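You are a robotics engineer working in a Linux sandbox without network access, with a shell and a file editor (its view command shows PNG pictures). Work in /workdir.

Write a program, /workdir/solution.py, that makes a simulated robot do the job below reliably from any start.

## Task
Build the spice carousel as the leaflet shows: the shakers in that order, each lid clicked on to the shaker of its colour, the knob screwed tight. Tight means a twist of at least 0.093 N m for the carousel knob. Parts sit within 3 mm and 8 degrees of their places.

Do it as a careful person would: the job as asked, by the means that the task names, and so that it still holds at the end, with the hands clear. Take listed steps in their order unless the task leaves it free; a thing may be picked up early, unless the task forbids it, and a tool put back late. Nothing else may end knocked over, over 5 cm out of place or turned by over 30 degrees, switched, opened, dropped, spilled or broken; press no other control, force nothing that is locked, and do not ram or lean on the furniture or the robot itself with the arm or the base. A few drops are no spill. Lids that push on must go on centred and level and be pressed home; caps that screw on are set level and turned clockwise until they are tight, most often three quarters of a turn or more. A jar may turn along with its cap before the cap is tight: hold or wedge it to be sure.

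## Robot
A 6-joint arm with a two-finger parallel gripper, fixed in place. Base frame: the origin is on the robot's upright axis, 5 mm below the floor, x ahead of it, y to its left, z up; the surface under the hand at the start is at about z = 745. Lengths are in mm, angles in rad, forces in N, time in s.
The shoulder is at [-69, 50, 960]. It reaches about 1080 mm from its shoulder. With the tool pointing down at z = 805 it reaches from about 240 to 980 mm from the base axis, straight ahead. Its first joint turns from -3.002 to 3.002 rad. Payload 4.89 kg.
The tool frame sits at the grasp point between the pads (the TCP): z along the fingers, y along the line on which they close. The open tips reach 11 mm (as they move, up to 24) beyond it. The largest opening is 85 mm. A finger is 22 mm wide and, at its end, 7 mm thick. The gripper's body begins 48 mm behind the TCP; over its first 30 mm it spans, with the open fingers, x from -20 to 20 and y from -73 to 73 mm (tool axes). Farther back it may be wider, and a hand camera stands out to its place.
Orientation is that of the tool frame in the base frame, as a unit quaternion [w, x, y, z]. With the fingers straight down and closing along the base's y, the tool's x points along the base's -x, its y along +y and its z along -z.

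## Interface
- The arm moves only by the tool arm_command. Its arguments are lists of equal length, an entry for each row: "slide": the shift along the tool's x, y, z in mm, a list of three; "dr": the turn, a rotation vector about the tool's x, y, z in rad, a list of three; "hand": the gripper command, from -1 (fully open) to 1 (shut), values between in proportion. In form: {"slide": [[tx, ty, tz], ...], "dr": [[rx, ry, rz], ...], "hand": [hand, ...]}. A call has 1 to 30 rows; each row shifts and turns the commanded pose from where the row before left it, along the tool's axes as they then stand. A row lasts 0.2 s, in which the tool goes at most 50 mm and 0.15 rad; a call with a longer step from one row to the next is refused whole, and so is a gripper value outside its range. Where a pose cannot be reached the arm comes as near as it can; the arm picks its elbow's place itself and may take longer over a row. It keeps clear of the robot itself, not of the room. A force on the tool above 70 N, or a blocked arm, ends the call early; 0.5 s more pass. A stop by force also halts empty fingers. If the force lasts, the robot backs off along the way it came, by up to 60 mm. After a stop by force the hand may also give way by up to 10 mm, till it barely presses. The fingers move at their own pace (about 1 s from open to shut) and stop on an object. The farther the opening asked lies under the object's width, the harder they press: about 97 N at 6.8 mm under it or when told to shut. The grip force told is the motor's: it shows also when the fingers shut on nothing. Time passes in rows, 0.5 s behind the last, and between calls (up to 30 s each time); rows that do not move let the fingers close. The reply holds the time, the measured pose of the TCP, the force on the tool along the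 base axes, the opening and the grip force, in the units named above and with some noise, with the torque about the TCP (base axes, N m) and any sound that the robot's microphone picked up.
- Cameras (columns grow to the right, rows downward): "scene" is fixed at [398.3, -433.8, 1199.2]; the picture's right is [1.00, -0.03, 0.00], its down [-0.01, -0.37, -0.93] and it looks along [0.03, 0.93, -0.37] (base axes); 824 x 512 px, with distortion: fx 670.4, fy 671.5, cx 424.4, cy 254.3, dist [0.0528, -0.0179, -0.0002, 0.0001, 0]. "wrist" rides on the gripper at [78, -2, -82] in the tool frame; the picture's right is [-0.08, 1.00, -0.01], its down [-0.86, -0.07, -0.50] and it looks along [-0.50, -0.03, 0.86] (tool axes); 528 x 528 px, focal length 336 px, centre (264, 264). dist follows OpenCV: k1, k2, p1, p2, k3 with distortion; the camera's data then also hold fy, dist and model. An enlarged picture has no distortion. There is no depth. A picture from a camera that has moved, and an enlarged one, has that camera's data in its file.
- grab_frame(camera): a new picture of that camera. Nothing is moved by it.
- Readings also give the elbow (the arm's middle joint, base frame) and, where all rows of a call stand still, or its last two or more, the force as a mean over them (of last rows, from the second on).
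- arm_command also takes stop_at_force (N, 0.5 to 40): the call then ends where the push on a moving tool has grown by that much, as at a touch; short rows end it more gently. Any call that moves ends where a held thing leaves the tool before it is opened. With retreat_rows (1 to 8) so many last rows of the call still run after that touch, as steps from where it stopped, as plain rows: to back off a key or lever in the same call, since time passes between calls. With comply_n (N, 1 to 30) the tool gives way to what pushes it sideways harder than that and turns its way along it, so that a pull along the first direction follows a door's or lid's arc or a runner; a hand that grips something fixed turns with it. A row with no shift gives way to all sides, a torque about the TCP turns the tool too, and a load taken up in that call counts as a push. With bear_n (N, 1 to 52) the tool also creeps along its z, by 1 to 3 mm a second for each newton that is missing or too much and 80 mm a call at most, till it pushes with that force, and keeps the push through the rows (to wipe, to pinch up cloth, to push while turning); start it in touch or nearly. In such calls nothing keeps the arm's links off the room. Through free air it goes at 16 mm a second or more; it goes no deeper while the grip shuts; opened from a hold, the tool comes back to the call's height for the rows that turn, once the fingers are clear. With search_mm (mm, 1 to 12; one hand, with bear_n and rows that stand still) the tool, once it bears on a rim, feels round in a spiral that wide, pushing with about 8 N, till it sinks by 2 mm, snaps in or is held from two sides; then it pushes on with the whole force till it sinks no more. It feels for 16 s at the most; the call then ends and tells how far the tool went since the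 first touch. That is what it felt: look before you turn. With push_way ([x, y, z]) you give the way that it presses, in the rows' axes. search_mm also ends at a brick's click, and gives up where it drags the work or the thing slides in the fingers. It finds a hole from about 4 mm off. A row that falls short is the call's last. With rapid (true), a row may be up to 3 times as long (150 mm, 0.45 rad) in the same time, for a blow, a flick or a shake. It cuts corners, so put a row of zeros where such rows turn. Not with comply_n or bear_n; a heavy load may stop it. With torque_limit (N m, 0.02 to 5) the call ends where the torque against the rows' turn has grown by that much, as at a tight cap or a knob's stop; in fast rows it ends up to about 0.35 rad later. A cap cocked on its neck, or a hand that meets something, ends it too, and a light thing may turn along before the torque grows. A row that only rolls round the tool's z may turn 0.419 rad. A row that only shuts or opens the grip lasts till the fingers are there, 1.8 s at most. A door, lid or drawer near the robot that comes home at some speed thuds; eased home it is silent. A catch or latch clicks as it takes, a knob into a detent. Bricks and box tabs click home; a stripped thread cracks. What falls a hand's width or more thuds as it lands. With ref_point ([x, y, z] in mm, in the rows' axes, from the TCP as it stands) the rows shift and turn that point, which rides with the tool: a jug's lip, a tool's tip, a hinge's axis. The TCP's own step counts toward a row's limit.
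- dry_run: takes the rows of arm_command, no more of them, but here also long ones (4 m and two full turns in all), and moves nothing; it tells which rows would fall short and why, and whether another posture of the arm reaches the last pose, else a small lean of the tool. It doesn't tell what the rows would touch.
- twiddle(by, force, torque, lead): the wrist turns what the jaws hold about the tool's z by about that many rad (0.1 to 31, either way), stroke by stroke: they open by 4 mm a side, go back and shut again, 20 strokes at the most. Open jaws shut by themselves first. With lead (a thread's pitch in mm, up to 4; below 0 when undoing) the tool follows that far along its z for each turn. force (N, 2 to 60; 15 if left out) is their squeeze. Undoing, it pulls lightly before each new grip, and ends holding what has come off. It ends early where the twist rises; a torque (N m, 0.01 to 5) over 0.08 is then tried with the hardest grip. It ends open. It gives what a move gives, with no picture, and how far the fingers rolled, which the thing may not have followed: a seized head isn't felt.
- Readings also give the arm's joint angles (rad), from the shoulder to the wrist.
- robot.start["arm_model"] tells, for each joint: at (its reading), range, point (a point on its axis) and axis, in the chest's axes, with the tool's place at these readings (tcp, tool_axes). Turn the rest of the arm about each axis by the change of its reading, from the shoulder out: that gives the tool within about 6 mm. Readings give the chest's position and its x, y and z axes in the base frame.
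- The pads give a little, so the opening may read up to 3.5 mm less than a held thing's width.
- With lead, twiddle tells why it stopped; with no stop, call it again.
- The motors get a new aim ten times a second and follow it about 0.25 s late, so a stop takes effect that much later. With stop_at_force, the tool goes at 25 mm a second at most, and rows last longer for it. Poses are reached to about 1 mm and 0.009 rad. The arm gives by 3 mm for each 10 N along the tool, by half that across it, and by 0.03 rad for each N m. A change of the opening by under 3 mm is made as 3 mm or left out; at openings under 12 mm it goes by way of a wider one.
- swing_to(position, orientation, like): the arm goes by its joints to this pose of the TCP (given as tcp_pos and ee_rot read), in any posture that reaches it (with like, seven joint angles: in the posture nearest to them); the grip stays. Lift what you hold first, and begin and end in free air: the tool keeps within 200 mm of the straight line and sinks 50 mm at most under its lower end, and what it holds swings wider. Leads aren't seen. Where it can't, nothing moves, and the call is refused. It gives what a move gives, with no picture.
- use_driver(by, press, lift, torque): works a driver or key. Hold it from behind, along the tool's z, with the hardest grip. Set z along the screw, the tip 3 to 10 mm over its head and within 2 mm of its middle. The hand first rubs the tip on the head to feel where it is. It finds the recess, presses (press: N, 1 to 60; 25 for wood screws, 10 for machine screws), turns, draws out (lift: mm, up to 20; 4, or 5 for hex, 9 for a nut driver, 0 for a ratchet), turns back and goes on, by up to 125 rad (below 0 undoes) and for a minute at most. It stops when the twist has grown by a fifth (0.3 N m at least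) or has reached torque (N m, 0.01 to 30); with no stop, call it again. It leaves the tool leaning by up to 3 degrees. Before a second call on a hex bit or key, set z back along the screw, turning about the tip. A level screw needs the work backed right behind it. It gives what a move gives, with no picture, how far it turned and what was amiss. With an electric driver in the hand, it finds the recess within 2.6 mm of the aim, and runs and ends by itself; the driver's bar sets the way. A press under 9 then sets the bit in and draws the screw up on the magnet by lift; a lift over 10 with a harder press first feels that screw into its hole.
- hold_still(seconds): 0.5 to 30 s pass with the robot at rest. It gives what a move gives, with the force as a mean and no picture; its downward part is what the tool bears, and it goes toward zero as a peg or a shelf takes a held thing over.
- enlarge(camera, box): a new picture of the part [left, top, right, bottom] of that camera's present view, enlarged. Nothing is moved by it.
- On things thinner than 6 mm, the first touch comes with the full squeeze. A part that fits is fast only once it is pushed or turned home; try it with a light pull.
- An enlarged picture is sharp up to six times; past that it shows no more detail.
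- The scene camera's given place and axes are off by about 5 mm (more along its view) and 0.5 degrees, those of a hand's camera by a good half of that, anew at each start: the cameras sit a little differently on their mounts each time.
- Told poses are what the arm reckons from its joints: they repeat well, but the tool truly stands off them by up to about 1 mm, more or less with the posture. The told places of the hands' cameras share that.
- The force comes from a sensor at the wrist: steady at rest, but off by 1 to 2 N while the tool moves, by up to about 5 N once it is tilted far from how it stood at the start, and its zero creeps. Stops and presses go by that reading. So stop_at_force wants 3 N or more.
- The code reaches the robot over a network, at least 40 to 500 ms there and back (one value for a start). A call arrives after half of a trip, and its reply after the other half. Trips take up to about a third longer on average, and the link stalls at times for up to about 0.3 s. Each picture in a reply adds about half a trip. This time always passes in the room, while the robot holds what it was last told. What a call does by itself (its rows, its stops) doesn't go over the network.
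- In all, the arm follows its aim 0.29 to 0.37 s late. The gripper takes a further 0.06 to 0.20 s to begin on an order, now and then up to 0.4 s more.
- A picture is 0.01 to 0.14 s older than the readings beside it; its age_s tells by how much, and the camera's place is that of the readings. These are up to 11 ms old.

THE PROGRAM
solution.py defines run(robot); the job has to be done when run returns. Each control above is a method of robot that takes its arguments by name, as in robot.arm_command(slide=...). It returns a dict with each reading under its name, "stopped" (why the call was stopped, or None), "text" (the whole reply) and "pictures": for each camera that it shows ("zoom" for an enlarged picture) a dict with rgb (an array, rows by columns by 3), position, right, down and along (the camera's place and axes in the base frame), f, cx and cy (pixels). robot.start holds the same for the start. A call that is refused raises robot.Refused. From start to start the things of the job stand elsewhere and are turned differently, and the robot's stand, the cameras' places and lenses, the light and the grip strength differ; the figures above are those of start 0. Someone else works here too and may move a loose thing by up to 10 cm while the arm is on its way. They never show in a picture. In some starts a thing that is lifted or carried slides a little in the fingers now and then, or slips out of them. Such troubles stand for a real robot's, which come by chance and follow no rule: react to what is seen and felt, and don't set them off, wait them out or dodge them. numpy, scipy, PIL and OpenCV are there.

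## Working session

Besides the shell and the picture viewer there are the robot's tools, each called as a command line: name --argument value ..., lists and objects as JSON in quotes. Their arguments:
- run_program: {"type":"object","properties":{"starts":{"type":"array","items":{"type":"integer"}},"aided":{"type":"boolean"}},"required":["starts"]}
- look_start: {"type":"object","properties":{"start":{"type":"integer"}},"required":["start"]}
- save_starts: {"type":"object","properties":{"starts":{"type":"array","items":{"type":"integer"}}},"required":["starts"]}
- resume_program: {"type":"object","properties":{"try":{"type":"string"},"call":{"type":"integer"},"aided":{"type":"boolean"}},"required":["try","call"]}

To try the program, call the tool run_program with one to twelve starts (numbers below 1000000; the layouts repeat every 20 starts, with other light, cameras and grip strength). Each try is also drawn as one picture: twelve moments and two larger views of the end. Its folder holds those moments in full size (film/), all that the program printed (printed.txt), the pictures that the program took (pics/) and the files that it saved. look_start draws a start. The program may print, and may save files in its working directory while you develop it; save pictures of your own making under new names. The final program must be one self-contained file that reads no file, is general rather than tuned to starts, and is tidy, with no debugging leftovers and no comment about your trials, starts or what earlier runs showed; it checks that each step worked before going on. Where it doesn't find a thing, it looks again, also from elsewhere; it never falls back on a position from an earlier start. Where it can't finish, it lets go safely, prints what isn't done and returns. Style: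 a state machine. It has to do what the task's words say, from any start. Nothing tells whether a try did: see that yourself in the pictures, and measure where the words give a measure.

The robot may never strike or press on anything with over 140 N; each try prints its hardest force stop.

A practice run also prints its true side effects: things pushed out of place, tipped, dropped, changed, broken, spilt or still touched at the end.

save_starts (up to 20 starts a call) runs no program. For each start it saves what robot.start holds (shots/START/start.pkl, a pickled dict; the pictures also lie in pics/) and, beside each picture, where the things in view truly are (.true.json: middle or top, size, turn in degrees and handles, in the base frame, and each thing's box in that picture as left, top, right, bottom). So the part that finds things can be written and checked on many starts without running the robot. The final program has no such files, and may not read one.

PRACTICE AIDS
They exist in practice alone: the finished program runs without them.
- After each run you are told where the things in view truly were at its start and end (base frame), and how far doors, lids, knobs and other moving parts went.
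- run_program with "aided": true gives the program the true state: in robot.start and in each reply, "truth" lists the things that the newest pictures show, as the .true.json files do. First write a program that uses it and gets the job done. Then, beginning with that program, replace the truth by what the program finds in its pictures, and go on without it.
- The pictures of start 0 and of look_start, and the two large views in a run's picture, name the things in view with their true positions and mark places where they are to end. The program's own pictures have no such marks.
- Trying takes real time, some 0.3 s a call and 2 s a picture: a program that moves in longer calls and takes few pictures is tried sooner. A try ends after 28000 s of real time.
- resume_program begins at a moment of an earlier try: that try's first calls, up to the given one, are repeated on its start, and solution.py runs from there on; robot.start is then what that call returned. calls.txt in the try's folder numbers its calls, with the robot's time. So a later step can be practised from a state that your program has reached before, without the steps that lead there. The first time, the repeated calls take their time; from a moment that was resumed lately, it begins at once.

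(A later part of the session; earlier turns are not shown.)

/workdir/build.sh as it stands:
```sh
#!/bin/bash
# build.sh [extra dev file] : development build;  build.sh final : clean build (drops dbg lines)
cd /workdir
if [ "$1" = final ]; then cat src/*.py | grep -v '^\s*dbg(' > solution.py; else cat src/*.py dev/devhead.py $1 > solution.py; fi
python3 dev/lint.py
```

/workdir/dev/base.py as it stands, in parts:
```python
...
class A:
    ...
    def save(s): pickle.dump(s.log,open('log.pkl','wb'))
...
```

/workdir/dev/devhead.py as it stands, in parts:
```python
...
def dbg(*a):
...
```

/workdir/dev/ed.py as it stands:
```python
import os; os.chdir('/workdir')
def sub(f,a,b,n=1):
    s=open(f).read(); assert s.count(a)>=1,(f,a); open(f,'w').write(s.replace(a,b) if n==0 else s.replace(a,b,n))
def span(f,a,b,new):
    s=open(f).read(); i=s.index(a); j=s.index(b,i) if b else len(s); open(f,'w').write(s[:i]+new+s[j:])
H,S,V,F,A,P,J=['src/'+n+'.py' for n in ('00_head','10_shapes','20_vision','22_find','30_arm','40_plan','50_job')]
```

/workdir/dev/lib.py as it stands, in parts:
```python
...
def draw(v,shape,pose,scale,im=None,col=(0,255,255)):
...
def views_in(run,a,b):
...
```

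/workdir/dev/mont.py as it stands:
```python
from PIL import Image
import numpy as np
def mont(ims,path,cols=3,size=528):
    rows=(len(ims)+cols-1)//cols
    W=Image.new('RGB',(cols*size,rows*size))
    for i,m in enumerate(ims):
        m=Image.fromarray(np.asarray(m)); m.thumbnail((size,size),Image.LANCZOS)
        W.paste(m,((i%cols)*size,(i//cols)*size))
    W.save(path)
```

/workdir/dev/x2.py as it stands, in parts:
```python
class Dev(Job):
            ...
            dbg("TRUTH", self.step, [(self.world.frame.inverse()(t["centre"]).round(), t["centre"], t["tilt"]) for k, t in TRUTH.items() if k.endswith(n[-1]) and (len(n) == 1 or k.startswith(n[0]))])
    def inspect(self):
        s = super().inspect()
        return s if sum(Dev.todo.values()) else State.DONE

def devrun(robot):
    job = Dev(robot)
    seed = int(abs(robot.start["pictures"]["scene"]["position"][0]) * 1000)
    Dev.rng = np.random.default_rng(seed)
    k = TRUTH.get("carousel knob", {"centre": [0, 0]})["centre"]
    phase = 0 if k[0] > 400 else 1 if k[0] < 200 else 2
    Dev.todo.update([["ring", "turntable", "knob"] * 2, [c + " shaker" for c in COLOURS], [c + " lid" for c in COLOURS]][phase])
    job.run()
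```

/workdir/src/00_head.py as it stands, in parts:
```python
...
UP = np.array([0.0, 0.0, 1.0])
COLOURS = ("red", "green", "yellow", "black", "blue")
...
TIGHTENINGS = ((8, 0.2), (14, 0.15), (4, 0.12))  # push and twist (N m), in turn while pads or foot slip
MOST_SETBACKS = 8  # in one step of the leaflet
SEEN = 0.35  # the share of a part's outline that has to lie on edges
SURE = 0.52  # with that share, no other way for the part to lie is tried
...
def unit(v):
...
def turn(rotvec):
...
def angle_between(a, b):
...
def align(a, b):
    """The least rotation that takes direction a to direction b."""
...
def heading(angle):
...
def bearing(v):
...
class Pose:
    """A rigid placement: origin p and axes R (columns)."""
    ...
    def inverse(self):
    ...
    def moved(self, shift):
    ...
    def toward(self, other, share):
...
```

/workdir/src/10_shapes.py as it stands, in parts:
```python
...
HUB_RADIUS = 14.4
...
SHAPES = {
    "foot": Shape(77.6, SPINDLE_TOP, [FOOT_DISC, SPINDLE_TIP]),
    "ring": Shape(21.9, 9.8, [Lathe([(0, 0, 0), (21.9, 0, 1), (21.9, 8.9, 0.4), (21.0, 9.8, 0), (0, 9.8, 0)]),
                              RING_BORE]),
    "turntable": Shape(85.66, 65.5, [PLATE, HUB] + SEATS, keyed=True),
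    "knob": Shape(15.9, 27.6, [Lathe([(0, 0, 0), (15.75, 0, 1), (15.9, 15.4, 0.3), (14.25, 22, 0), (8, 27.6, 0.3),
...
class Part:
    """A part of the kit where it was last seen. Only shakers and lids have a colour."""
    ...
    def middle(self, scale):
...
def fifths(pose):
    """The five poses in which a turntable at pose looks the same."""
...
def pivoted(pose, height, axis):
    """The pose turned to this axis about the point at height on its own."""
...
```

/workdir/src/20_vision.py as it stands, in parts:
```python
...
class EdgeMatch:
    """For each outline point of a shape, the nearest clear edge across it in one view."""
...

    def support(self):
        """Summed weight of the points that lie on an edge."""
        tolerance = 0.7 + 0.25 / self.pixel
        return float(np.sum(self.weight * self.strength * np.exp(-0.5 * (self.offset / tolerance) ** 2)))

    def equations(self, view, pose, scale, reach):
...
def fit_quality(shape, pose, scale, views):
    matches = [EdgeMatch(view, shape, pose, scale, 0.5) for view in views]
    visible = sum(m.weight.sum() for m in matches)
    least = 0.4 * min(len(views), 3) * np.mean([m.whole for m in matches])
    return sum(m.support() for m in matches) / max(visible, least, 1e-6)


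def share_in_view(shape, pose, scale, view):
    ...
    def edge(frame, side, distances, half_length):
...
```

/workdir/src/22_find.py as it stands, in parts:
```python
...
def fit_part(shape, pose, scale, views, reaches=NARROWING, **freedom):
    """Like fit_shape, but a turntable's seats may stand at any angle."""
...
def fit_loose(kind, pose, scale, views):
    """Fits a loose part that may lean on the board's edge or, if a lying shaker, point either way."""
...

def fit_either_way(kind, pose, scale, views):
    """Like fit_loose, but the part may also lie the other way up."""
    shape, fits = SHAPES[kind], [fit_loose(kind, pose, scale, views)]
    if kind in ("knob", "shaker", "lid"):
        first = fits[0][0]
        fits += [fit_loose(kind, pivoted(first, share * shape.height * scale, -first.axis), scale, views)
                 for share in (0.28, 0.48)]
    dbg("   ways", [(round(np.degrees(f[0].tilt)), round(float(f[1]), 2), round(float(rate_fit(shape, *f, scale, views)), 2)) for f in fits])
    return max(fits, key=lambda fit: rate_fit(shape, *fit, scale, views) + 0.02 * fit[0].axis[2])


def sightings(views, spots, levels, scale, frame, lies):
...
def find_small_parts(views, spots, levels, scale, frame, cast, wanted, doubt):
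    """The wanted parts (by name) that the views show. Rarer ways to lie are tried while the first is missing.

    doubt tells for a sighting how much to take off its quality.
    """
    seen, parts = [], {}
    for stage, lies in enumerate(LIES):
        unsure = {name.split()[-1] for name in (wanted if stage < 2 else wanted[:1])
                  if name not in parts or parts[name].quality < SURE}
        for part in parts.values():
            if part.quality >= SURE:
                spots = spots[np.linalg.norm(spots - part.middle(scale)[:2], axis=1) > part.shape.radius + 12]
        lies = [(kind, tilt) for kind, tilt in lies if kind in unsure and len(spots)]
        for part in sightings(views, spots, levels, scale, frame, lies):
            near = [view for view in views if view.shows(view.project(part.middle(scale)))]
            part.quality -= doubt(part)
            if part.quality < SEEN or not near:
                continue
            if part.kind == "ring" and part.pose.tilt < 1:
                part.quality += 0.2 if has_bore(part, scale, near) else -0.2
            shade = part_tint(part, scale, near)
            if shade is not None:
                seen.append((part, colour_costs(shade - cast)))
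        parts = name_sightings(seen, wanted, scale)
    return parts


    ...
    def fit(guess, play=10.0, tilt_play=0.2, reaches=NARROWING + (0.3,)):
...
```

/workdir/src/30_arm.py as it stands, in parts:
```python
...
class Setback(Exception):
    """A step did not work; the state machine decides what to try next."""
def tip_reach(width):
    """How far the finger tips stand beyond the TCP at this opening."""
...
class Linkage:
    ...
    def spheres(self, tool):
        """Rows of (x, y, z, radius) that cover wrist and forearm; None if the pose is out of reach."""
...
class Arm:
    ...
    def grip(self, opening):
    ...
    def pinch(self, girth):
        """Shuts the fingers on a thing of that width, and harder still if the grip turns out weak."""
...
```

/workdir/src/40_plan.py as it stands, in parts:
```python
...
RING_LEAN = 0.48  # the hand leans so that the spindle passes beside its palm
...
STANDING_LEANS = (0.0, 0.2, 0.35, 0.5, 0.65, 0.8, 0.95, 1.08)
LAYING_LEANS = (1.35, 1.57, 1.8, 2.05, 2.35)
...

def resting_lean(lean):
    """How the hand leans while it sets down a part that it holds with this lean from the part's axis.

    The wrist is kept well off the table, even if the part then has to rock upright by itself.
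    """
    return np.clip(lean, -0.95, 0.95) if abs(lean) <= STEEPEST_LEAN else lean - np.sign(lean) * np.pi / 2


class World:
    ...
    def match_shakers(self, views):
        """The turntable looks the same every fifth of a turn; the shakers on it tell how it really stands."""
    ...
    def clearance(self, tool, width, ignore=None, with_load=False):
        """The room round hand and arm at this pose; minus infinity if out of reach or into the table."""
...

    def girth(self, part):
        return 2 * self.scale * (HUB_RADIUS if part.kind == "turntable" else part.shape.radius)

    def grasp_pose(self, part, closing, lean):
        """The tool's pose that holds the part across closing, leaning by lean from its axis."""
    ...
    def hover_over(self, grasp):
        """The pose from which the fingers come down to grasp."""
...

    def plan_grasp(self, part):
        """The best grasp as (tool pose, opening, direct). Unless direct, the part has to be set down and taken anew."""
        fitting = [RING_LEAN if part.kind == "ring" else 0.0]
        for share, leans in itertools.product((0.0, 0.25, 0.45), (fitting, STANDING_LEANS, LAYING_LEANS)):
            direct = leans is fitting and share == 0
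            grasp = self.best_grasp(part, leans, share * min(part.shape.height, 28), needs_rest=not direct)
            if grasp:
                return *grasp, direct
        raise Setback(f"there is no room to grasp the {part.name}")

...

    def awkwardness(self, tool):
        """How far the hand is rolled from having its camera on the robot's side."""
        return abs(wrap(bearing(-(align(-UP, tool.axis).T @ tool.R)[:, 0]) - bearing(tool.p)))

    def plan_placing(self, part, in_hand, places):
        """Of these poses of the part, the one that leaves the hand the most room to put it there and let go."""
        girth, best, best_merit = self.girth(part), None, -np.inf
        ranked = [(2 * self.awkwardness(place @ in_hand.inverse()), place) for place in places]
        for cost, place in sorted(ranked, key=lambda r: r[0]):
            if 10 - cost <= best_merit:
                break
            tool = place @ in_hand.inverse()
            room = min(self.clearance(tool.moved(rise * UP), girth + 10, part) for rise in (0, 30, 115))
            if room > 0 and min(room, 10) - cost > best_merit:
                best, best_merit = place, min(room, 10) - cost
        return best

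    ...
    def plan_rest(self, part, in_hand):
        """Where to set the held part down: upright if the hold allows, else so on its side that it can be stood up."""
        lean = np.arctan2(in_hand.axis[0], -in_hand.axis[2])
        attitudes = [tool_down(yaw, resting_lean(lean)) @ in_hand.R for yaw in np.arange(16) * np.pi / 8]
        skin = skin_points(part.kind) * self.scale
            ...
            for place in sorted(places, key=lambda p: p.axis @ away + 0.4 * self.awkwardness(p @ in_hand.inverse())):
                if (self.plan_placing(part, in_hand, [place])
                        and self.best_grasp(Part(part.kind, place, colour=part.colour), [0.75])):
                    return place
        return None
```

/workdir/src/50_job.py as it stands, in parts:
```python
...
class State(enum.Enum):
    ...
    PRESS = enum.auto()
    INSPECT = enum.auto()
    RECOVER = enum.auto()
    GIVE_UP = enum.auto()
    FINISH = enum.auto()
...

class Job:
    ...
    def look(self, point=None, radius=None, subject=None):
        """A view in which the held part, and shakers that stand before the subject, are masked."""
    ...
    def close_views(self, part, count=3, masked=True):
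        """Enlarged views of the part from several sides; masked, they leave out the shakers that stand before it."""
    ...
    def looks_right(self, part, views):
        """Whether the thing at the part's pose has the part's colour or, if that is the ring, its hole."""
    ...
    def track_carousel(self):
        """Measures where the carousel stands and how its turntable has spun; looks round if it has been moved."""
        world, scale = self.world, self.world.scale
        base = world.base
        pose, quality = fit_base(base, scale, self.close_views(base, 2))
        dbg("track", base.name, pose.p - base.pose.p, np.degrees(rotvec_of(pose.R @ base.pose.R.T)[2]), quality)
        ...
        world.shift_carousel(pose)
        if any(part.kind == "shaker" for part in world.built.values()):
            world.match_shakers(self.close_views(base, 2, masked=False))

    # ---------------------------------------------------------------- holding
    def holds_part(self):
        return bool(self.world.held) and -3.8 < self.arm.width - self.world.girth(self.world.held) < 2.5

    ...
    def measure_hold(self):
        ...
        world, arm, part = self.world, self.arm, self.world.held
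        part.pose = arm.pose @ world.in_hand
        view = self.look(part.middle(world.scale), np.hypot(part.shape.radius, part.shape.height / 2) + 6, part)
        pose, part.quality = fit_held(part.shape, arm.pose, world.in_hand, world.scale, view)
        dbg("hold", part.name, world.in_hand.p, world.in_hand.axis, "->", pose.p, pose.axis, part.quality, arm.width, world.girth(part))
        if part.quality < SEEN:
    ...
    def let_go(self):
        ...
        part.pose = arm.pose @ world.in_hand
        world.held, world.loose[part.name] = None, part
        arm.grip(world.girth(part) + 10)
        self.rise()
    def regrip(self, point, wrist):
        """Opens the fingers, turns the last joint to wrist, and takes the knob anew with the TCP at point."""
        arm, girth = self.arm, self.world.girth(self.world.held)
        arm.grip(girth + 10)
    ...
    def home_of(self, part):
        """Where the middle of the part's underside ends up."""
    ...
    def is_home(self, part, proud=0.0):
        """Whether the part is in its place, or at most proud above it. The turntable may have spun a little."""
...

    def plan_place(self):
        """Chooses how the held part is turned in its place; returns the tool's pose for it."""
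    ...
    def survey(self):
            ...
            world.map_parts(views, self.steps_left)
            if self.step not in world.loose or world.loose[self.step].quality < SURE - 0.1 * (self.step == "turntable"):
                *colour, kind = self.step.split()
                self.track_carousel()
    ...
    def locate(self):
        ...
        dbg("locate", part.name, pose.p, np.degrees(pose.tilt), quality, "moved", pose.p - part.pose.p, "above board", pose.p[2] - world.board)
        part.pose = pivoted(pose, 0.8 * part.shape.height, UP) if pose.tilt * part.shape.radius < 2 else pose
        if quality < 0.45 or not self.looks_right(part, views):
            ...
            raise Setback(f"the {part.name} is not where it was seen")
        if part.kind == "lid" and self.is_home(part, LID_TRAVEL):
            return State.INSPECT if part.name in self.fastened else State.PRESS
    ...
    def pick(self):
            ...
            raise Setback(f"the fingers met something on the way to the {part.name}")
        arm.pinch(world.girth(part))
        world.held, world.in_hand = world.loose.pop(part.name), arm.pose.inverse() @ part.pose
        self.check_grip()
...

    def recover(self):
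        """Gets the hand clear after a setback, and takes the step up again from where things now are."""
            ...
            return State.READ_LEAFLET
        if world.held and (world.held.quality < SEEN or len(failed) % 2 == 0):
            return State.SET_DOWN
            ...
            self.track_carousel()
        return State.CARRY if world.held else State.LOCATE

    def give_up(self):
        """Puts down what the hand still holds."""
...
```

View /workdir/v/a.png

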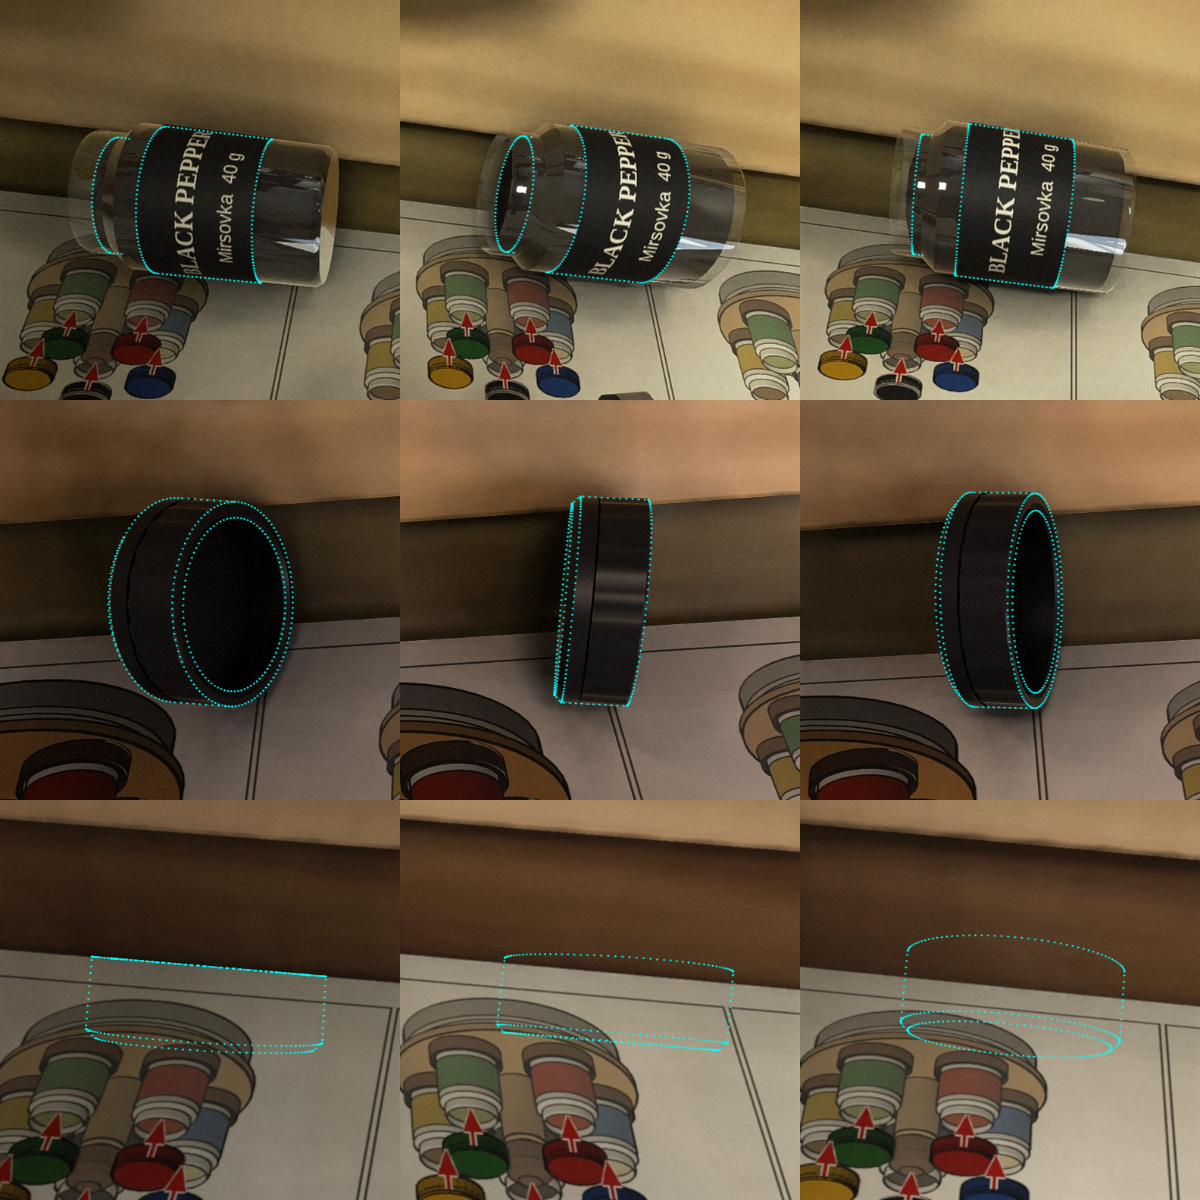

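```bash
cd /workdir && cat > /tmp/e.py <<'E'
exec(open('/workdir/dev/ed.py').read())
# all-round support
sub(V,'''    def support(self):
        """Summed weight of the points that lie on an edge."""
        tolerance = 0.7 + 0.25 / self.pixel
        return float(np.sum(self.weight * self.strength * np.exp(-0.5 * (self.offset / tolerance) ** 2)))
''','''    def support(self):
        """For each point, as much of its weight as lies on an edge."""
        tolerance = 0.7 + 0.25 / self.pixel
        return self.weight * self.strength * np.exp(-0.5 * (self.offset / tolerance) ** 2)
''')
sub(V,'''    return sum(m.support() for m in matches) / max(visible, least, 1e-6)

''','''    return float(sum(m.support().sum() for m in matches) / max(visible, least, 1e-6))


def fits_all_round(part, scale, views):
    """Whether edges bear out the part's outline in every direction; a straight line does so in one only."""
    directions = np.array([heading(a)[:2] for a in np.arange(8) * np.pi / 8])
    weakest, visible = 0.0, 1e-6
    for view in views:
        match = EdgeMatch(view, part.shape, part.pose, scale, 0.5)
        facing = (match.normal @ directions.T) ** 4
        weakest += match.weight.sum() * np.min(match.support() @ facing / (match.weight @ facing + 1e-6))
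        visible += match.weight.sum()
    return weakest / visible > 0.18

''')
sub(F,'''            if part.quality < SEEN or not near:
''','''            if part.quality < SEEN or not fits_all_round(part, scale, near):
''')
# endwise grasp
sub(P,'''    def girth(self, part):
        return 2 * self.scale * (HUB_RADIUS if part.kind == "turntable" else part.shape.radius)
''','''    def girth(self, part, in_hand=None):
        """The part's width between the pads: across it or, if it is so in the hand, from end to end."""
        if in_hand and is_endwise(in_hand):
            return self.scale * part.shape.height
        return 2 * self.scale * (HUB_RADIUS if part.kind == "turntable" else part.shape.radius)

    @property
    def held_girth(self):
        return self.girth(self.held, self.in_hand)
''')
sub(P,'''def resting_lean(lean):''','''def is_endwise(in_hand):
    """Whether a part with this pose in the tool frame is held by its two ends."""
    return abs(in_hand.axis[1]) > 0.7


def resting_lean(lean):''')
span(P,'    def plan_grasp(self, part):','    def awkwardness','''    def side_grasps(self, part, leans, higher=0.0):
        """Poses of the tool that hold the part by its sides, each with its lean."""
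        axis = part.pose.axis
        level = np.cross(axis, UP) if 0.05 < part.pose.tilt < 3.09 else self.frame.R[:, 0]
        level = unit(level - (level @ axis) * axis)
        return [(self.grasp_pose(part, turn(axis * angle) @ level, lean).moved(higher * UP), lean)
                for angle in np.arange(36) * np.pi / 18 for size in leans for lean in sorted({size, -size})]

    def end_grasps(self, part):
        """Like side_grasps, but by the two ends of a lying part that has rolled against something."""
        back, grasps = tip_reach(part.shape.height * self.scale) - 8, []
        for sign, angle in itertools.product((1, -1), np.arange(-1, 1.1, 0.125)):
            closing = sign * part.pose.axis
            R = np.column_stack([unit(np.cross(UP, closing)), closing, unit(closing[2] * closing - UP)]) @ turn([0, angle, 0])
            grasps.append((Pose(part.middle(self.scale) - back * R[:, 2], R), np.pi / 2))
        return grasps

    def plan_grasp(self, part):
        """The best grasp as (tool pose, opening, direct). Unless direct, the part has to be set down and taken anew."""
        fitting = [RING_LEAN if part.kind == "ring" else 0.0]
        for share, leans in itertools.product((0.0, 0.25, 0.45), (fitting, STANDING_LEANS, LAYING_LEANS)):
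            direct = leans is fitting and share == 0
            grasp = self.best_grasp(part, self.side_grasps(part, leans, share * min(part.shape.height, 28)), not direct)
            if grasp:
                return *grasp, direct
        grasp = self.best_grasp(part, self.end_grasps(part), needs_rest=True)
        if grasp is None:
            raise Setback(f"there is no room to grasp the {part.name}")
        return *grasp, False

    def best_grasp(self, part, grasps, needs_rest=False):
        """The roomiest of these grasps, as (tool pose, opening); None if none has room."""
        ranked = []
        for tool, lean in grasps:
            slant, skew = angle_between(tool.axis, -UP), abs(tool.R[2, 1])
            if slant < 1.1 and skew < 0.36 and self.arm.linkage.spheres(self.hover_over(tool)) is not None:
                cost = 2 * self.awkwardness(tool) + 8 * slant ** 2 + 15 * skew
                ranked.append((cost + 10 * resting_lean(lean) ** 2 + 3 * (abs(lean) > 1), lean, tool))
        best, best_merit, can_rest = None, -np.inf, {}
        for (cost, lean, tool), spare in itertools.product(sorted(ranked, key=lambda r: r[0]), (16.0, 8.0)):
            in_hand = tool.inverse() @ part.pose
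            girth, cost = self.girth(part, in_hand), cost + 0.5 * (16 - spare)
            if 12 - cost <= best_merit or self.clearance(tool, girth + spare, part) <= 1:
                continue
            hover = self.hover_over(tool)
            room = min(self.clearance(tool, girth, part),
                       *(self.clearance(tool.toward(hover, s), girth + spare, part) for s in (0, 0.25, 0.5, 1)))
            merit = min(2 * room, 12) - cost
            if room > 1 and merit > best_merit:
                if lean not in can_rest:
                    can_rest[lean] = not needs_rest or self.plan_rest(part, in_hand)
                if can_rest[lean]:
                    best, best_merit = (tool, girth + spare), merit
        return best

''')
sub(P,'girth, best, best_merit = self.girth(part), None, -np.inf','girth, best, best_merit = self.girth(part, in_hand), None, -np.inf')
sub(P,'lean = np.arctan2(in_hand.axis[0], -in_hand.axis[2])','lean = np.pi / 2 if is_endwise(in_hand) else np.arctan2(in_hand.axis[0], -in_hand.axis[2])')
sub(P,'''                if (self.plan_placing(part, in_hand, [place])
                        and self.best_grasp(Part(part.kind, place, colour=part.colour), [0.75])):
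''','''                lying = Part(part.kind, place, colour=part.colour)
                if self.plan_placing(part, in_hand, [place]) and self.best_grasp(lying, self.side_grasps(lying, [0.75])):
''')
sub(J,'self.world.girth(self.world.held) < 2.5','self.world.held_girth < 2.5')
sub(J,'''        part.pose = arm.pose @ world.in_hand
        view = self.look(part.middle''','''        part.pose = arm.pose @ world.in_hand
        if is_endwise(world.in_hand):
            return
        view = self.look(part.middle''')
sub(J,'''        world.held, world.loose[part.name] = None, part
        arm.grip(world.girth(part) + 10)''','''        world.held, world.loose[part.name] = None, part
        arm.grip(world.girth(part, world.in_hand) + 10)''')
sub(J,'arm, girth = self.arm, self.world.girth(self.world.held)','arm, girth = self.arm, self.world.held_girth')
sub(J,'''        arm.pinch(world.girth(part))
''','''        arm.pinch(world.girth(part, grasp.inverse() @ part.pose))
''')
E
python3 /tmp/e.py; grep -n "girth" src/50_job.py
```

```text
154:        return bool(self.world.held) and -3.8 < self.arm.width - self.world.held_girth < 2.5
169:        dbg("hold", part.name, world.in_hand.p, world.in_hand.axis, "->", pose.p, pose.axis, part.quality, arm.width, world.girth(part))
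179:        arm.grip(world.girth(part, world.in_hand) + 10)
184:        arm, girth = self.arm, self.world.held_girth
185:        arm.grip(girth + 10)
189:        arm.pinch(girth)
365:        arm.pinch(world.girth(part, grasp.inverse() @ part.pose))
434:        grasp = at_height((arm.aim @ world.in_hand).p, (arm.pose @ world.in_hand).p[2] + tip_reach(world.girth(knob)) + 4)
```

```bash
cd /workdir && for s in 26 29 40 45; do echo == $s; grep -E "(on carousel|TRUTH|\] match|SETBACK)" runs/018_start$s/dbg.txt | cut -c1-170 | head -40; done
```

```text
== 26
[35] TRUTH ring [(array([ -14., -123.,    4.]), [425.0, 376.0, 753.0], 0)]
[323] SETBACK CARRY red lid emulated slip
[333] match [-2.28  0.15  0.75  0.39  0.26]
[349] TRUTH red lid [(array([-249.,  -98.,    7.]), [299.0, 576.0, 756.0], 180)]
[433] SETBACK CARRY green lid emulated slip
[442] match [-1.88  0.41  0.65  0.19  0.08]
[458] TRUTH green lid [(array([129.,  33.,   7.]), [636.0, 360.0, 756.0], 0)]
[499] SETBACK CARRY yellow lid emulated slip
[509] match [-1.54  0.76  0.88  0.42  0.39]
[525] TRUTH yellow lid [(array([196., 141.,   5.]), [763.0, 374.0, 754.0], 159)]
[556] SETBACK SET_DOWN yellow lid the arm did not get there: stopped in row 15: the held thing left the tool; the commanded pose is now the measured one
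[566] match [-1.65  0.67  0.86  0.42  0.33]
[582] TRUTH yellow lid [(array([285., -22.,   7.]), [690.0, 203.0, 756.0], 0)]
[623] SETBACK CARRY black lid emulated slip
[633] match [-1.65  0.94  1.06  0.65  0.46]
[649] TRUTH black lid [(array([ 12., 149.,  16.]), [655.0, 523.0, 765.0], 108)]
[655] SETBACK LOCATE black lid the black lid is not where it was seen
[671] TRUTH black lid [(array([ 12., 149.,  16.]), [655.0, 523.0, 765.0], 108)]
[677] SETBACK PICK black lid there is no room to grasp the black lid
[683] SETBACK PICK black lid there is no room to grasp the black lid
[689] SETBACK PICK black lid there is no room to grasp the black lid
[695] SETBACK PICK black lid there is no room to grasp the black lid
[701] SETBACK PICK black lid there is no room to grasp the black lid
[707] SETBACK PICK black lid there is no room to grasp the black lid
== 29
[35] TRUTH ring [(array([132.,  83.,   5.]), [527.0, 536.0, 744.0], 0)]
[200] SETBACK CARRY red shaker emulated slip
[221] TRUTH red shaker [(array([152., -54.,  21.]), [453.0, 418.0, 760.0], 90)]
[321] SETBACK CARRY green shaker emulated slip
[330] match [-0.42  0.48  0.57  0.57  0.48]
[346] TRUTH green shaker [(array([ 161., -105.,   21.]), [427.0, 374.0, 760.0], 90)]
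[406] SETBACK CARRY yellow shaker emulated slip
[415] match [-0.97  0.86  1.09  0.92  0.44]
[431] TRUTH yellow shaker [(array([197.,  10.,  21.]), [529.0, 438.0, 760.0], 90)]
[494] SETBACK CARRY black shaker emulated slip
[503] match [-1.36  0.68  1.27  0.94  0.39]
[519] TRUTH black shaker [(array([147.,  43.,  21.]), [512.0, 496.0, 760.0], 90)]
[582] SETBACK CARRY blue shaker emulated slip
[591] match [-0.91  0.92  1.05  0.61  0.7 ]
[607] TRUTH blue shaker [(array([-149., -119.,   21.]), [181.0, 563.0, 760.0], 90)]
== 40
[35] TRUTH ring [(array([229.,  95.,   6.]), [715.0, 339.0, 759.0], 0)]
[308] SETBACK CARRY red lid emulated slip
[318] match [-1.91  0.62  0.84  0.6   0.53]
[334] TRUTH red lid [(array([  89., -121.,    8.]), [460.0, 304.0, 761.0], 180)]
[412] SETBACK CARRY green lid emulated slip
[422] match [-0.79  0.67  1.26  0.8   0.78]
[438] TRUTH green lid [(array([ 212., -194.,   -0.]), [485.0, 163.0, 753.0], 180)]
[462] SETBACK LOCATE green lid the green lid is not where it was seen
[486] match [-0.88  0.62  1.24  0.76  0.65]
[492] on carousel []
[492] TRUTH green lid [(array([ 171., -124.,   23.]), [512.0, 240.0, 776.0], 90)]
[551] SETBACK CARRY yellow lid emulated slip
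[561] match [-0.73  0.8   1.54  1.1   0.98]
[577] TRUTH yellow lid [(array([  88., -163.,    8.]), [428.0, 277.0, 761.0], 180)]
[637] SETBACK LOCATE yellow lid the yellow lid is not where it was seen
[661] match [-0.92  0.69  1.51  0.89  0.82]
[667] on carousel []
[667] TRUTH yellow lid [(array([ 155., -123.,   23.]), [502.0, 253.0, 776.0], 90)]
[727] SETBACK CARRY black lid emulated slip
[737] match [-0.55  0.78  1.66  1.12  1.  ]
[753] TRUTH black lid [(array([30.,  5., 78.]), [517.0, 431.0, 831.0], 100)]
[759] SETBACK LOCATE black lid the black lid is not where it was seen
[775] TRUTH black lid [(array([30.,  5., 78.]), [517.0, 431.0, 831.0], 100)]
[781] SETBACK PICK black lid there is no room to grasp the black lid
[787] SETBACK PICK black lid there is no room to grasp the black lid
[793] SETBACK PICK black lid there is no room to grasp the black lid
[799] SETBACK PICK black lid there is no room to grasp the black lid
[805] SETBACK PICK black lid there is no room to grasp the black lid
[811] SETBACK PICK black lid there is no room to grasp the black lid
== 45
[35] TRUTH ring [(array([-162., -144.,    4.]), [209.0, 563.0, 747.0], 0)]
[193] SETBACK CARRY red shaker emulated slip
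[214] TRUTH red shaker [(array([  77., -114.,   20.]), [400.0, 416.0, 763.0], 90)]
[277] SETBACK CARRY green shaker emulated slip
[286] match [-0.2   0.65  0.76  0.74  0.66]
[302] TRUTH green shaker [(array([174.,  56.,  20.]), [588.0, 469.0, 763.0], 90)]
[372] SETBACK LOCATE yellow shaker the yellow shaker is not where it was seen
[388] TRUTH yellow shaker [(array([259.,  23.,  32.]), [625.0, 386.0, 775.0], 0)]
[404] SETBACK CARRY yellow shaker emulated slip
[413] match [-0.8   0.57  1.13  1.11  0.63]
[429] TRUTH yellow shaker [(array([113.,  38.,  32.]), [532.0, 499.0, 775.0], 0)]
[472] SETBACK CARRY black shaker emulated slip
[481] match [-1.33  0.5   1.06  1.1   0.75]
[497] TRUTH black shaker [(array([-79., 142.,  16.]), [469.0, 708.0, 759.0], 90)]
[503] SETBACK PICK black shaker there is no room to grasp the black shaker
[509] SETBACK PICK black shaker there is no room to grasp the black shaker
[515] SETBACK PICK black shaker there is no room to grasp the black shaker
[521] SETBACK PICK black shaker there is no room to grasp the black shaker
[527] SETBACK PICK black shaker there is no room to grasp the black shaker
[533] SETBACK PICK black shaker there is no room to grasp the black shaker
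[539] SETBACK PICK black shaker there is no room to grasp the black shaker
```

```bash
cd /workdir && dev/seg 018_start40 438 500 190 "held kept|STATE|stop_at_force|map"; cat > /tmp/a.py <<'E'
exec(open('/workdir/dev/lib.py').read())
rows=[]
for run,a,b in (('18_40',456,462),('18_40',631,637),('18_26',649,655)):
    j,V=views_in(run,a,b); w=j.world
    p=w.loose[j.step]; print(p.pose.p,p.pose.axis,p.middle(w.scale))
    rows.append(np.hstack([cv2.resize(draw(v,p.shape,p.pose,w.scale),(400,400)) for v in V[:3]]))
Image.fromarray(np.vstack(rows)).save('v/a.png')
E
python3 /tmp/a.py
```

```text
[438] TRUTH green lid [(array([ 212., -194.,   -0.]), [485.0, 163.0, 753.0], 180)]
[444]    ways [(3, 0.66, 0.66), (179, 0.76, 1.3), (179, 0.76, 1.3)]
[444] locate green lid [484.08 162.55 759.75] 178.58 0.76 moved [-1.4  -0.52 14.29] above board 6.67
[444] tint green lid [-0.39 -0.55]
[444] grasp [492.   163.98 769.94] slant 44.04 roll 0.13 59.5 False 6.79
[446] last look [0.88 0.55 0.  ] 0.78
[450] hold green lid [-1.78  1.16 11.7 ] [-0.71  0.    0.7 ] -> [-6.5   0.01 16.74] [-0.73  0.04  0.68] 0.67 43.2 43.5
[452] hold green lid [-6.5   0.01 16.74] [-0.73  0.04  0.68] -> [-6.43  0.15 16.79] [-0.73  0.    0.68] 0.66 43.2 43.5
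[454] set down 0.59
[462]    ways [(96, 0.33, 0.32), (90, 0.44, 0.42), (71, 0.19, 0.19)]
[462] locate green lid [505.99 245.16 776.02] 90.29 0.44 moved [-4.74  4.95  0.65] above board 22.95
[462] SETBACK LOCATE green lid the green lid is not where it was seen
[482] track turntable [-0.12  0.11  0.01] -0.15 0.42
[486] match [-0.88  0.62  1.24  0.76  0.65]
[492] on carousel []
[492] TRUTH green lid [(array([ 171., -124.,   23.]), [512.0, 240.0, 776.0], 90)]
[498]    ways [(88, 0.52, 0.5), (94, 0.38, 0.37), (90, 0.63, 0.65)]
[498] locate green lid [517.08 234.97 775.32] 90.33 0.63 moved [10.44 -9.7   0.13] above board 22.25
[498] tint green lid [-0.55 -0.72]
[498] grasp [497.92 252.45 782.22] slant 53.09 roll 1.93 59.5 False 14.39
[500] last look [ 0.25  0.42 -0.01] 0.67

[510.72 240.21 775.37] [-0.74  0.67  0.  ] [505.16 245.27 775.39]
[501.75 253.01 775.34] [-0.73  0.68 -0.  ] [496.24 258.13 775.33]
[735.65 386.68 764.65] [0.72 0.57 0.4 ] [740.75 390.69 767.49]
```

View /workdir/v/a.png

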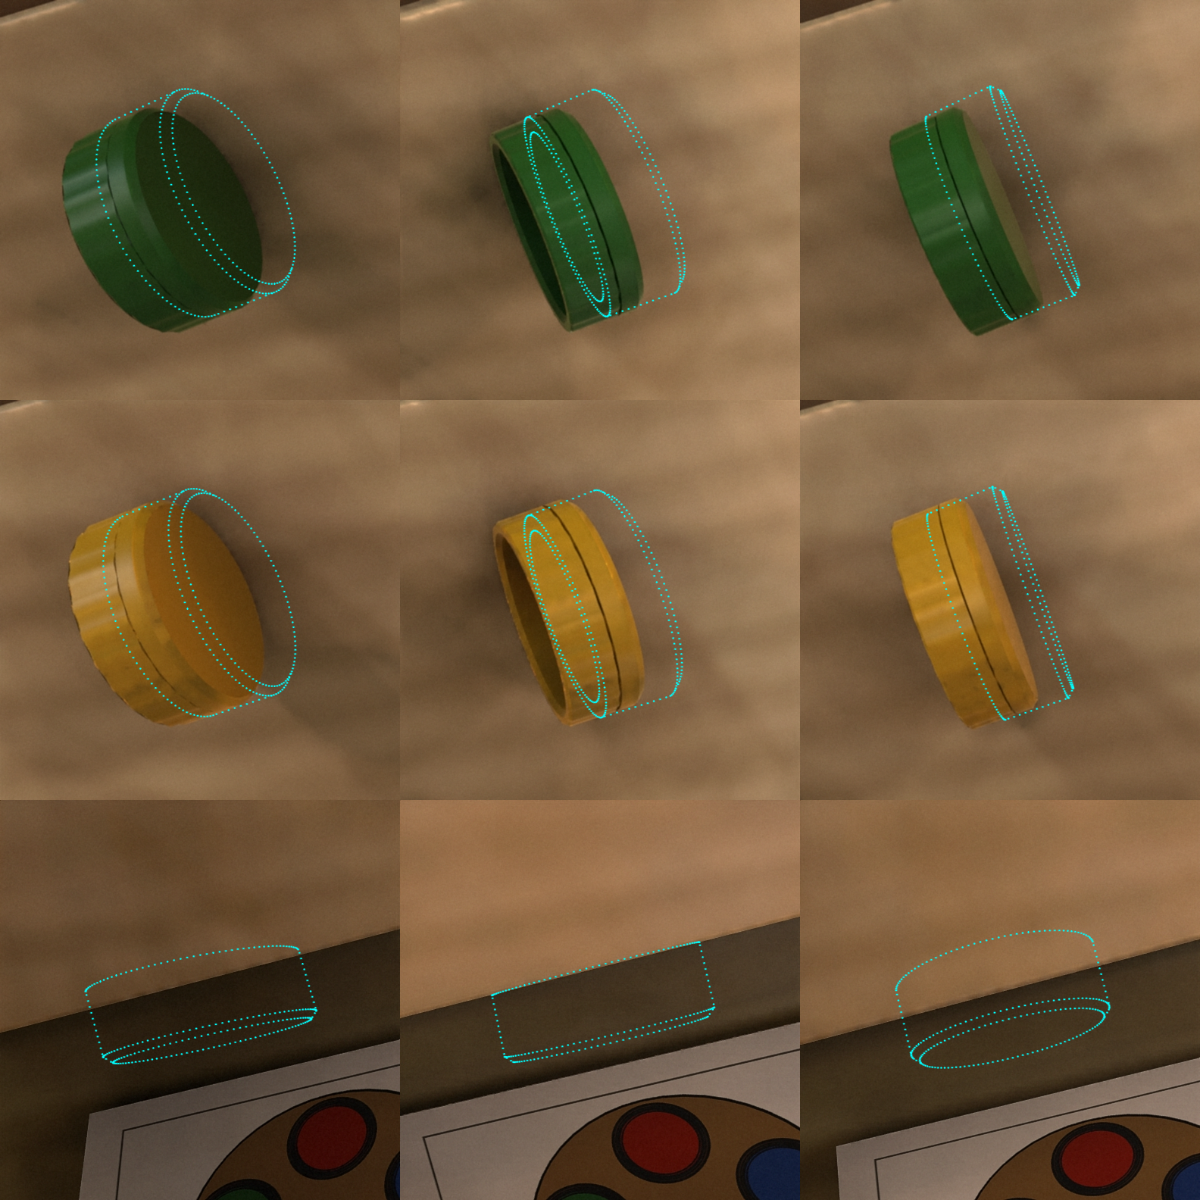

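```bash
cd /workdir && cat > /tmp/e.py <<'E'
exec(open('/workdir/dev/ed.py').read())
span(F,'def fit_either_way','    dbg("   ways"','''def fit_either_way(kind, pose, scale, views):
    """Like fit_loose, but the part may also lie a little aside, or the other way up."""
    shape, best = SHAPES[kind], fit_loose(kind, pose, scale, views)
    if best[1] < SURE and not shape.keyed:
        shifts = [7 * heading(bearing(pose.axis) + k * np.pi / 2) for k in range(4)]
        best = max([best] + [fit_loose(kind, pose.moved(shift), scale, views) for shift in shifts], key=lambda fit: fit[1])
    fits = [best]
    if kind in ("knob", "shaker", "lid"):
        fits += [fit_loose(kind, pivoted(best[0], share * shape.height * scale, -best[0].axis), scale, views)
                 for share in (0.28, 0.48)]
''')
sub(H,'MOST_SETBACKS = 8 ','MOST_SETBACKS = 10 ')
sub(J,'''    INSPECT = enum.auto()
''','''    INSPECT = enum.auto()
    REVIEW = enum.auto()
''')
sub(J,'''            if self.step not in world.loose or world.loose[self.step].quality < SURE - 0.1 * (self.step == "turntable"):
''','''            part = world.loose.get(self.step)
            if not part or part.quality < SURE - 0.1 * part.shape.keyed or len(self.setbacks[self.step]) > 1:
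''')
span(J,'''        part.pose = pivoted(pose, 0.8 * part.shape.height, UP)''','''        if part.kind == "lid" and self.is_home''','''        if pose.tilt * part.shape.radius < 2:
            pose = pivoted(pose, 0.8 * part.shape.height, UP)
        part = Part(part.kind, pose, quality, part.colour)
        if quality < 0.45 or not fits_all_round(part, world.scale, views) or not self.looks_right(part, views):
            raise Setback(f"the {part.name} is not where it was seen")
        world.loose[part.name] = part
''')
span(J,'    def inspect(self):','    def recover(self):','''    def inspect(self):
        """Looks whether the part that was just fitted sits in its place."""
        world, part = self.world, self.world.loose[self.step]
        if not self.seen_at_home(part):
            raise Setback(f"the {part.name} does not sit in its place")
        if part.kind == "turntable":  # its first seat is the one at the front
            part.pose = min(fifths(part.pose), key=lambda pose: pose.R[:, 0] @ world.frame.R[:, 1])
        world.built[part.name] = world.loose.pop(part.name)
        return State.LOCATE if self.step and not self.setbacks[part.name] else State.REVIEW

    def review(self):
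        """At the end, and after trouble, looks all shakers and lids over; one that has left its place is loose again."""
        world = self.world
        views = self.track_carousel()
        for colour in COLOURS:
            names = [name for name in (f"{colour} shaker", f"{colour} lid") if name in world.built]
            if not names:
                continue
            top = world.built[names[-1]]
            if not self.seen_at_home(top, views) and not self.seen_at_home(top):
                world.loose[names[0]] = world.built[names[0]]
                for name in names:
                    del world.built[name]
                raise Setback(f"the {top.name} has left its place")
        return State.LOCATE if self.step else State.FINISH

''')
sub(J,'''    def plan_place(self):''','''    def seen_at_home(self, part, views=None):
        """Measures a part that ought to be in its place, in these views or else in new ones from close by."""
        part.pose = Pose(self.home_of(part), align(part.pose.axis, UP) @ part.pose.R)
        self.arm.opening = 85.0
        views = views or self.close_views(part, count=2)
        part.pose, quality = fit_part(part.shape, part.pose, self.world.scale, views, tilt_play=0.05)
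        dbg("inspect", part.name, part.pose.p - self.home_of(part), np.degrees(part.pose.tilt), quality)
        if quality < SEEN or not self.is_home(part):
            return False
        part.pose = pivoted(part.pose, 0.7 * part.shape.height, UP)
        return True

    def plan_place(self):''')
sub(J,'''        """Measures where the carousel stands and how its turntable has spun; looks round if it has been moved."""''',
'''        """Measures where the carousel stands and how its turntable has spun; looks round if it has been moved.

        Returns views of the shakers on it, if there are any.
        """''')
sub(J,'''        if any(part.kind == "shaker" for part in world.built.values()):
            world.match_shakers(self.close_views(base, 2, masked=False))
''','''        if not any(part.kind == "shaker" for part in world.built.values()):
            return []
        views = self.close_views(base, 2, masked=False)
        world.match_shakers(views)
        return views
''')
sub(J,'''        if world.held and (world.held.quality''','''        if self.step in world.loose and (failed[-1] is State.LOCATE or failed[-2:] == [State.PICK] * 2):
            world.mistaken.append(world.loose.pop(self.step))
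        if world.held and (world.held.quality''')
E
python3 /tmp/e.py; ./build.sh dev/x2.py
```

```text
(no output)
```

```bash
cd /workdir && cat > /tmp/e.py <<'E'
exec(open('/workdir/dev/ed.py').read())
sub(J,'''        return State.CARRY if world.held else State.LOCATE

    def give_up''','''        if world.held:
            return State.CARRY
        return State.LOCATE if self.step else State.REVIEW

    def give_up''')
E
python3 /tmp/e.py; python3 dev/mkresume.py 18_45 497 LOCATE
```

```text
(497, 'LOCATE')
```

resume_program --try "018_start45" --call 497 --aided true

```text
start 45: the program ran to its end; ended at 1425 s after 273 calls; force stops 0; side effects: none; picture: runs/019_start45/film.png
truly, at the start (base frame, mm): bearing ring middle [209.0, 563.0, 747.0], turned -52.0 degrees; spice turntable middle [296.0, 759.0, 775.0], turned 144.0 degrees; red paprika shaker middle [435.0, 333.0, 775.0], turned 100.0 degrees; green marjoram shaker middle [523.0, 471.0, 775.0], turned -71.0 degrees; yellow caraway shaker middle [648.0, 436.0, 775.0], turned 100.0 degrees; black pepper shaker middle [714.0, 484.0, 767.0], turned 80.0 degrees; blue garlic shaker middle [336.0, 434.0, 775.0], turned -47.0 degrees; red shaker lid middle [594.0, 522.0, 749.0], turned 38.0 degrees; green shaker lid middle [441.0, 411.0, 749.0], turned 92.0 degrees; yellow shaker lid middle [237.0, 508.0, 749.0], turned -17.0 degrees; black shaker lid middle [549.0, 228.0, 749.0], turned -3.0 degrees; blue shaker lid middle [678.0, 303.0, 747.0], turned 162.0 degrees; carousel knob middle [122.0, 649.0, 756.0], turned -23.0 degrees; carousel foot middle [424.0, 552.0, 802.0], turned -45.0 degrees; carousel parts board middle [411.0, 539.0, 738.0], turned -45.0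 degrees
truly, at the end (base frame, mm): spice turntable middle [425.0, 552.0, 809.0], turned 103.0 degrees; red paprika shaker middle [388.0, 510.0, 818.0], turned 33.0 degrees; green marjoram shaker middle [453.0, 503.0, 818.0], turned -142.0 degrees; yellow caraway shaker middle [480.0, 564.0, 818.0], turned 144.0 degrees; black pepper shaker middle [429.0, 607.0, 818.0], turned 45.0 degrees; blue garlic shaker middle [373.0, 573.0, 818.0], turned -123.0 degrees; red shaker lid middle [388.0, 510.0, 849.0], turned 50.0 degrees; green shaker lid middle [453.0, 503.0, 849.0], turned 28.0 degrees; yellow shaker lid middle [480.0, 564.0, 849.0], turned -31.0 degrees; black shaker lid middle [429.0, 607.0, 849.0], turned 50.0 degrees; blue shaker lid middle [373.0, 573.0, 849.0], turned -116.0 degrees; carousel knob middle [424.0, 552.0, 862.0], turned 174.0 degrees; carousel foot middle [424.0, 552.0, 802.0], turned -45.0 degrees; carousel parts board middle [411.0, 539.0, 738.0], turned -45.0 degrees; spice carousel leaflet middle [601.0, 731.0, 866.0], turned -45.0 degrees
The carousel is built.
```

```bash
cd /workdir && ls runs | tail -3 && dev/seg 019_start45 497 545 170 "held kept|stop_at_force|map|tint|ways"; grep -E "inspect|SETBACK|REVIEW" runs/019_start45/dbg.txt | cut -c1-130; python3 dev/mkresume.py 18_26 671 LOCATE
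```

```text
018_start45
018_start51
019_start45
[497] STATE LOCATE black shaker 0 
[503] locate black shaker [447.75 730.2  758.87] 90.08 0.7 moved [-0.57  0.2  -0.07] above board 16.28
[503] STATE PICK black shaker 959.6 
[503] grasp [470.58 706.11 767.48] slant 7.16 roll 0.19 82.33 False 5.78
[505] last look [-0.07 -0.24  0.  ] 0.77
[509] STATE SET_DOWN black shaker 973.4 
[512] set down -0.95
[514] STATE LOCATE black shaker 983.6 
[520] locate black shaker [271.79 697.9  763.38] 90.01 0.66 moved [ 8.76 -0.41  0.5 ] above board 20.79
[520] STATE PICK black shaker 993.3 
[520] grasp [271.64 647.42 772.92] slant 35.58 roll 0.39 58.82 False 6.01
[522] last look [-0.31  0.66  0.  ] 0.74
[527] hold black shaker [-35.72   0.42  37.19] [ 0.82 -0.   -0.58] -> [-35.74  -0.27  37.  ] [ 0.82  0.   -0.58] 0.7 42.5 42.82
[527] STATE SET_DOWN black shaker 1006.6 
[529] hold black shaker [-35.74  -0.27  37.  ] [ 0.82  0.   -0.58] -> [-35.96  -0.3   37.12] [ 0.82 -0.   -0.58] 0.86 42.5 42.82
[531] set down 0.16
[533] STATE LOCATE black shaker 1018.8 
[539] locate black shaker [263.7  667.66 741.43] 0.3 0.75 moved [ 0.14  0.15 -1.4 ] above board -1.16
[539] STATE PICK black shaker 1028.3 
[539] grasp [263.54 667.89 792.06] slant 0.0 roll 0.05 58.82 True 54.68
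[541] last look [ 0.31 -0.    0.01] 0.76

[559] inspect black shaker [ 0.81 -0.09 -0.76] 0.35 0.73
[585] inspect blue shaker [ 0.3   0.88 -0.57] 0.25 0.7
[620] inspect red lid [0.9  0.19 0.61] 0.24 0.77
[656] inspect green lid [ 0.24  1.04 -0.11] 0.46 0.73
[692] inspect yellow lid [-1.16 -0.3   0.44] 0.4 0.81
[725] inspect black lid [-1.51 -1.32  0.41] 0.55 0.71
[761] inspect blue lid [ 0.91 -2.34  0.93] 0.29 0.81
[761] STATE REVIEW None 1409.8 
[769] inspect red lid [0.21 0.4  0.27] 0.69 0.69
[769] inspect green lid [-1.2  -0.32 -0.06] 0.86 0.71
[769] inspect yellow lid [-0.83 -0.21  0.22] 1.01 0.72
[769] inspect black lid [-1.2  -0.35 -0.04] 0.69 0.65
[769] inspect blue lid [ 0.58 -1.33  0.23] 0.41 0.76
(671, 'LOCATE')
```

resume_program --try "018_start26" --call 671 --aided true

```text
start 26: the program ran to its end; ended at 1895 s after 271 calls; force stops 0; side effects: none; picture: runs/020_start26/film.png
truly, at the start (base frame, mm): bearing ring middle [425.0, 376.0, 753.0], turned -2.0 degrees; spice turntable middle [435.0, 633.0, 780.0], turned -5.0 degrees; red paprika shaker middle [733.0, 241.0, 780.0], turned -3.0 degrees; green marjoram shaker middle [656.0, 349.0, 780.0], turned 103.0 degrees; yellow caraway shaker middle [584.0, 214.0, 780.0], turned -131.0 degrees; black pepper shaker middle [679.0, 183.0, 780.0], turned -4.0 degrees; blue garlic shaker middle [758.0, 202.0, 780.0], turned 130.0 degrees; red shaker lid middle [331.0, 543.0, 756.0], turned 157.0 degrees; green shaker lid middle [821.0, 306.0, 753.0], turned -28.0 degrees; yellow shaker lid middle [492.0, 241.0, 756.0], turned 133.0 degrees; black shaker lid middle [599.0, 291.0, 756.0], turned -170.0 degrees; blue shaker lid middle [369.0, 379.0, 756.0], turned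 -174.0 degrees; carousel knob middle [229.0, 551.0, 762.0], turned -81.0 degrees
truly, at the end (base frame, mm): spice turntable middle [531.0, 441.0, 813.0], turned -52.0 degrees; red paprika shaker middle [489.0, 408.0, 821.0], turned 57.0 degrees; green marjoram shaker middle [549.0, 390.0, 821.0], turned 36.0 degrees; yellow caraway shaker middle [586.0, 443.0, 821.0], turned -115.0 degrees; black pepper shaker middle [546.0, 493.0, 821.0], turned 70.0 degrees; blue garlic shaker middle [487.0, 470.0, 821.0], turned 78.0 degrees; red shaker lid middle [489.0, 408.0, 851.0], turned 173.0 degrees; green shaker lid middle [549.0, 390.0, 851.0], turned 162.0 degrees; yellow shaker lid middle [586.0, 443.0, 851.0], turned 169.0 degrees; black shaker lid middle [655.0, 523.0, 765.0], turned -153.0 degrees; blue shaker lid middle [369.0, 379.0, 756.0], turned -174.0 degrees; carousel knob middle [531.0, 441.0, 863.0], turned 65.0 degrees; carousel foot middle [531.0, 441.0, 806.0], turned -52.0 degrees; carousel parts board middle [516.0, 429.0, 744.0], turned -52.0 degrees
PICK (black lid): there is no room to grasp the black lid
PICK (black lid): there is no room to grasp the black lid
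LOCATE (black lid): the black lid is not where it was seen
LOCATE (black lid): the black lid is not where it was seen
PICK (black lid): there is no room to grasp the black lid
PICK (black lid): there is no room to grasp the black lid
PICK (black lid): there is no room to grasp the black lid
LOCATE (black lid): the black lid is not where it was seen
LOCATE (black lid): the black lid is not where it was seen
LOCATE (black lid): the black lid is not where it was seen
Not done: black lid, blue lid
```

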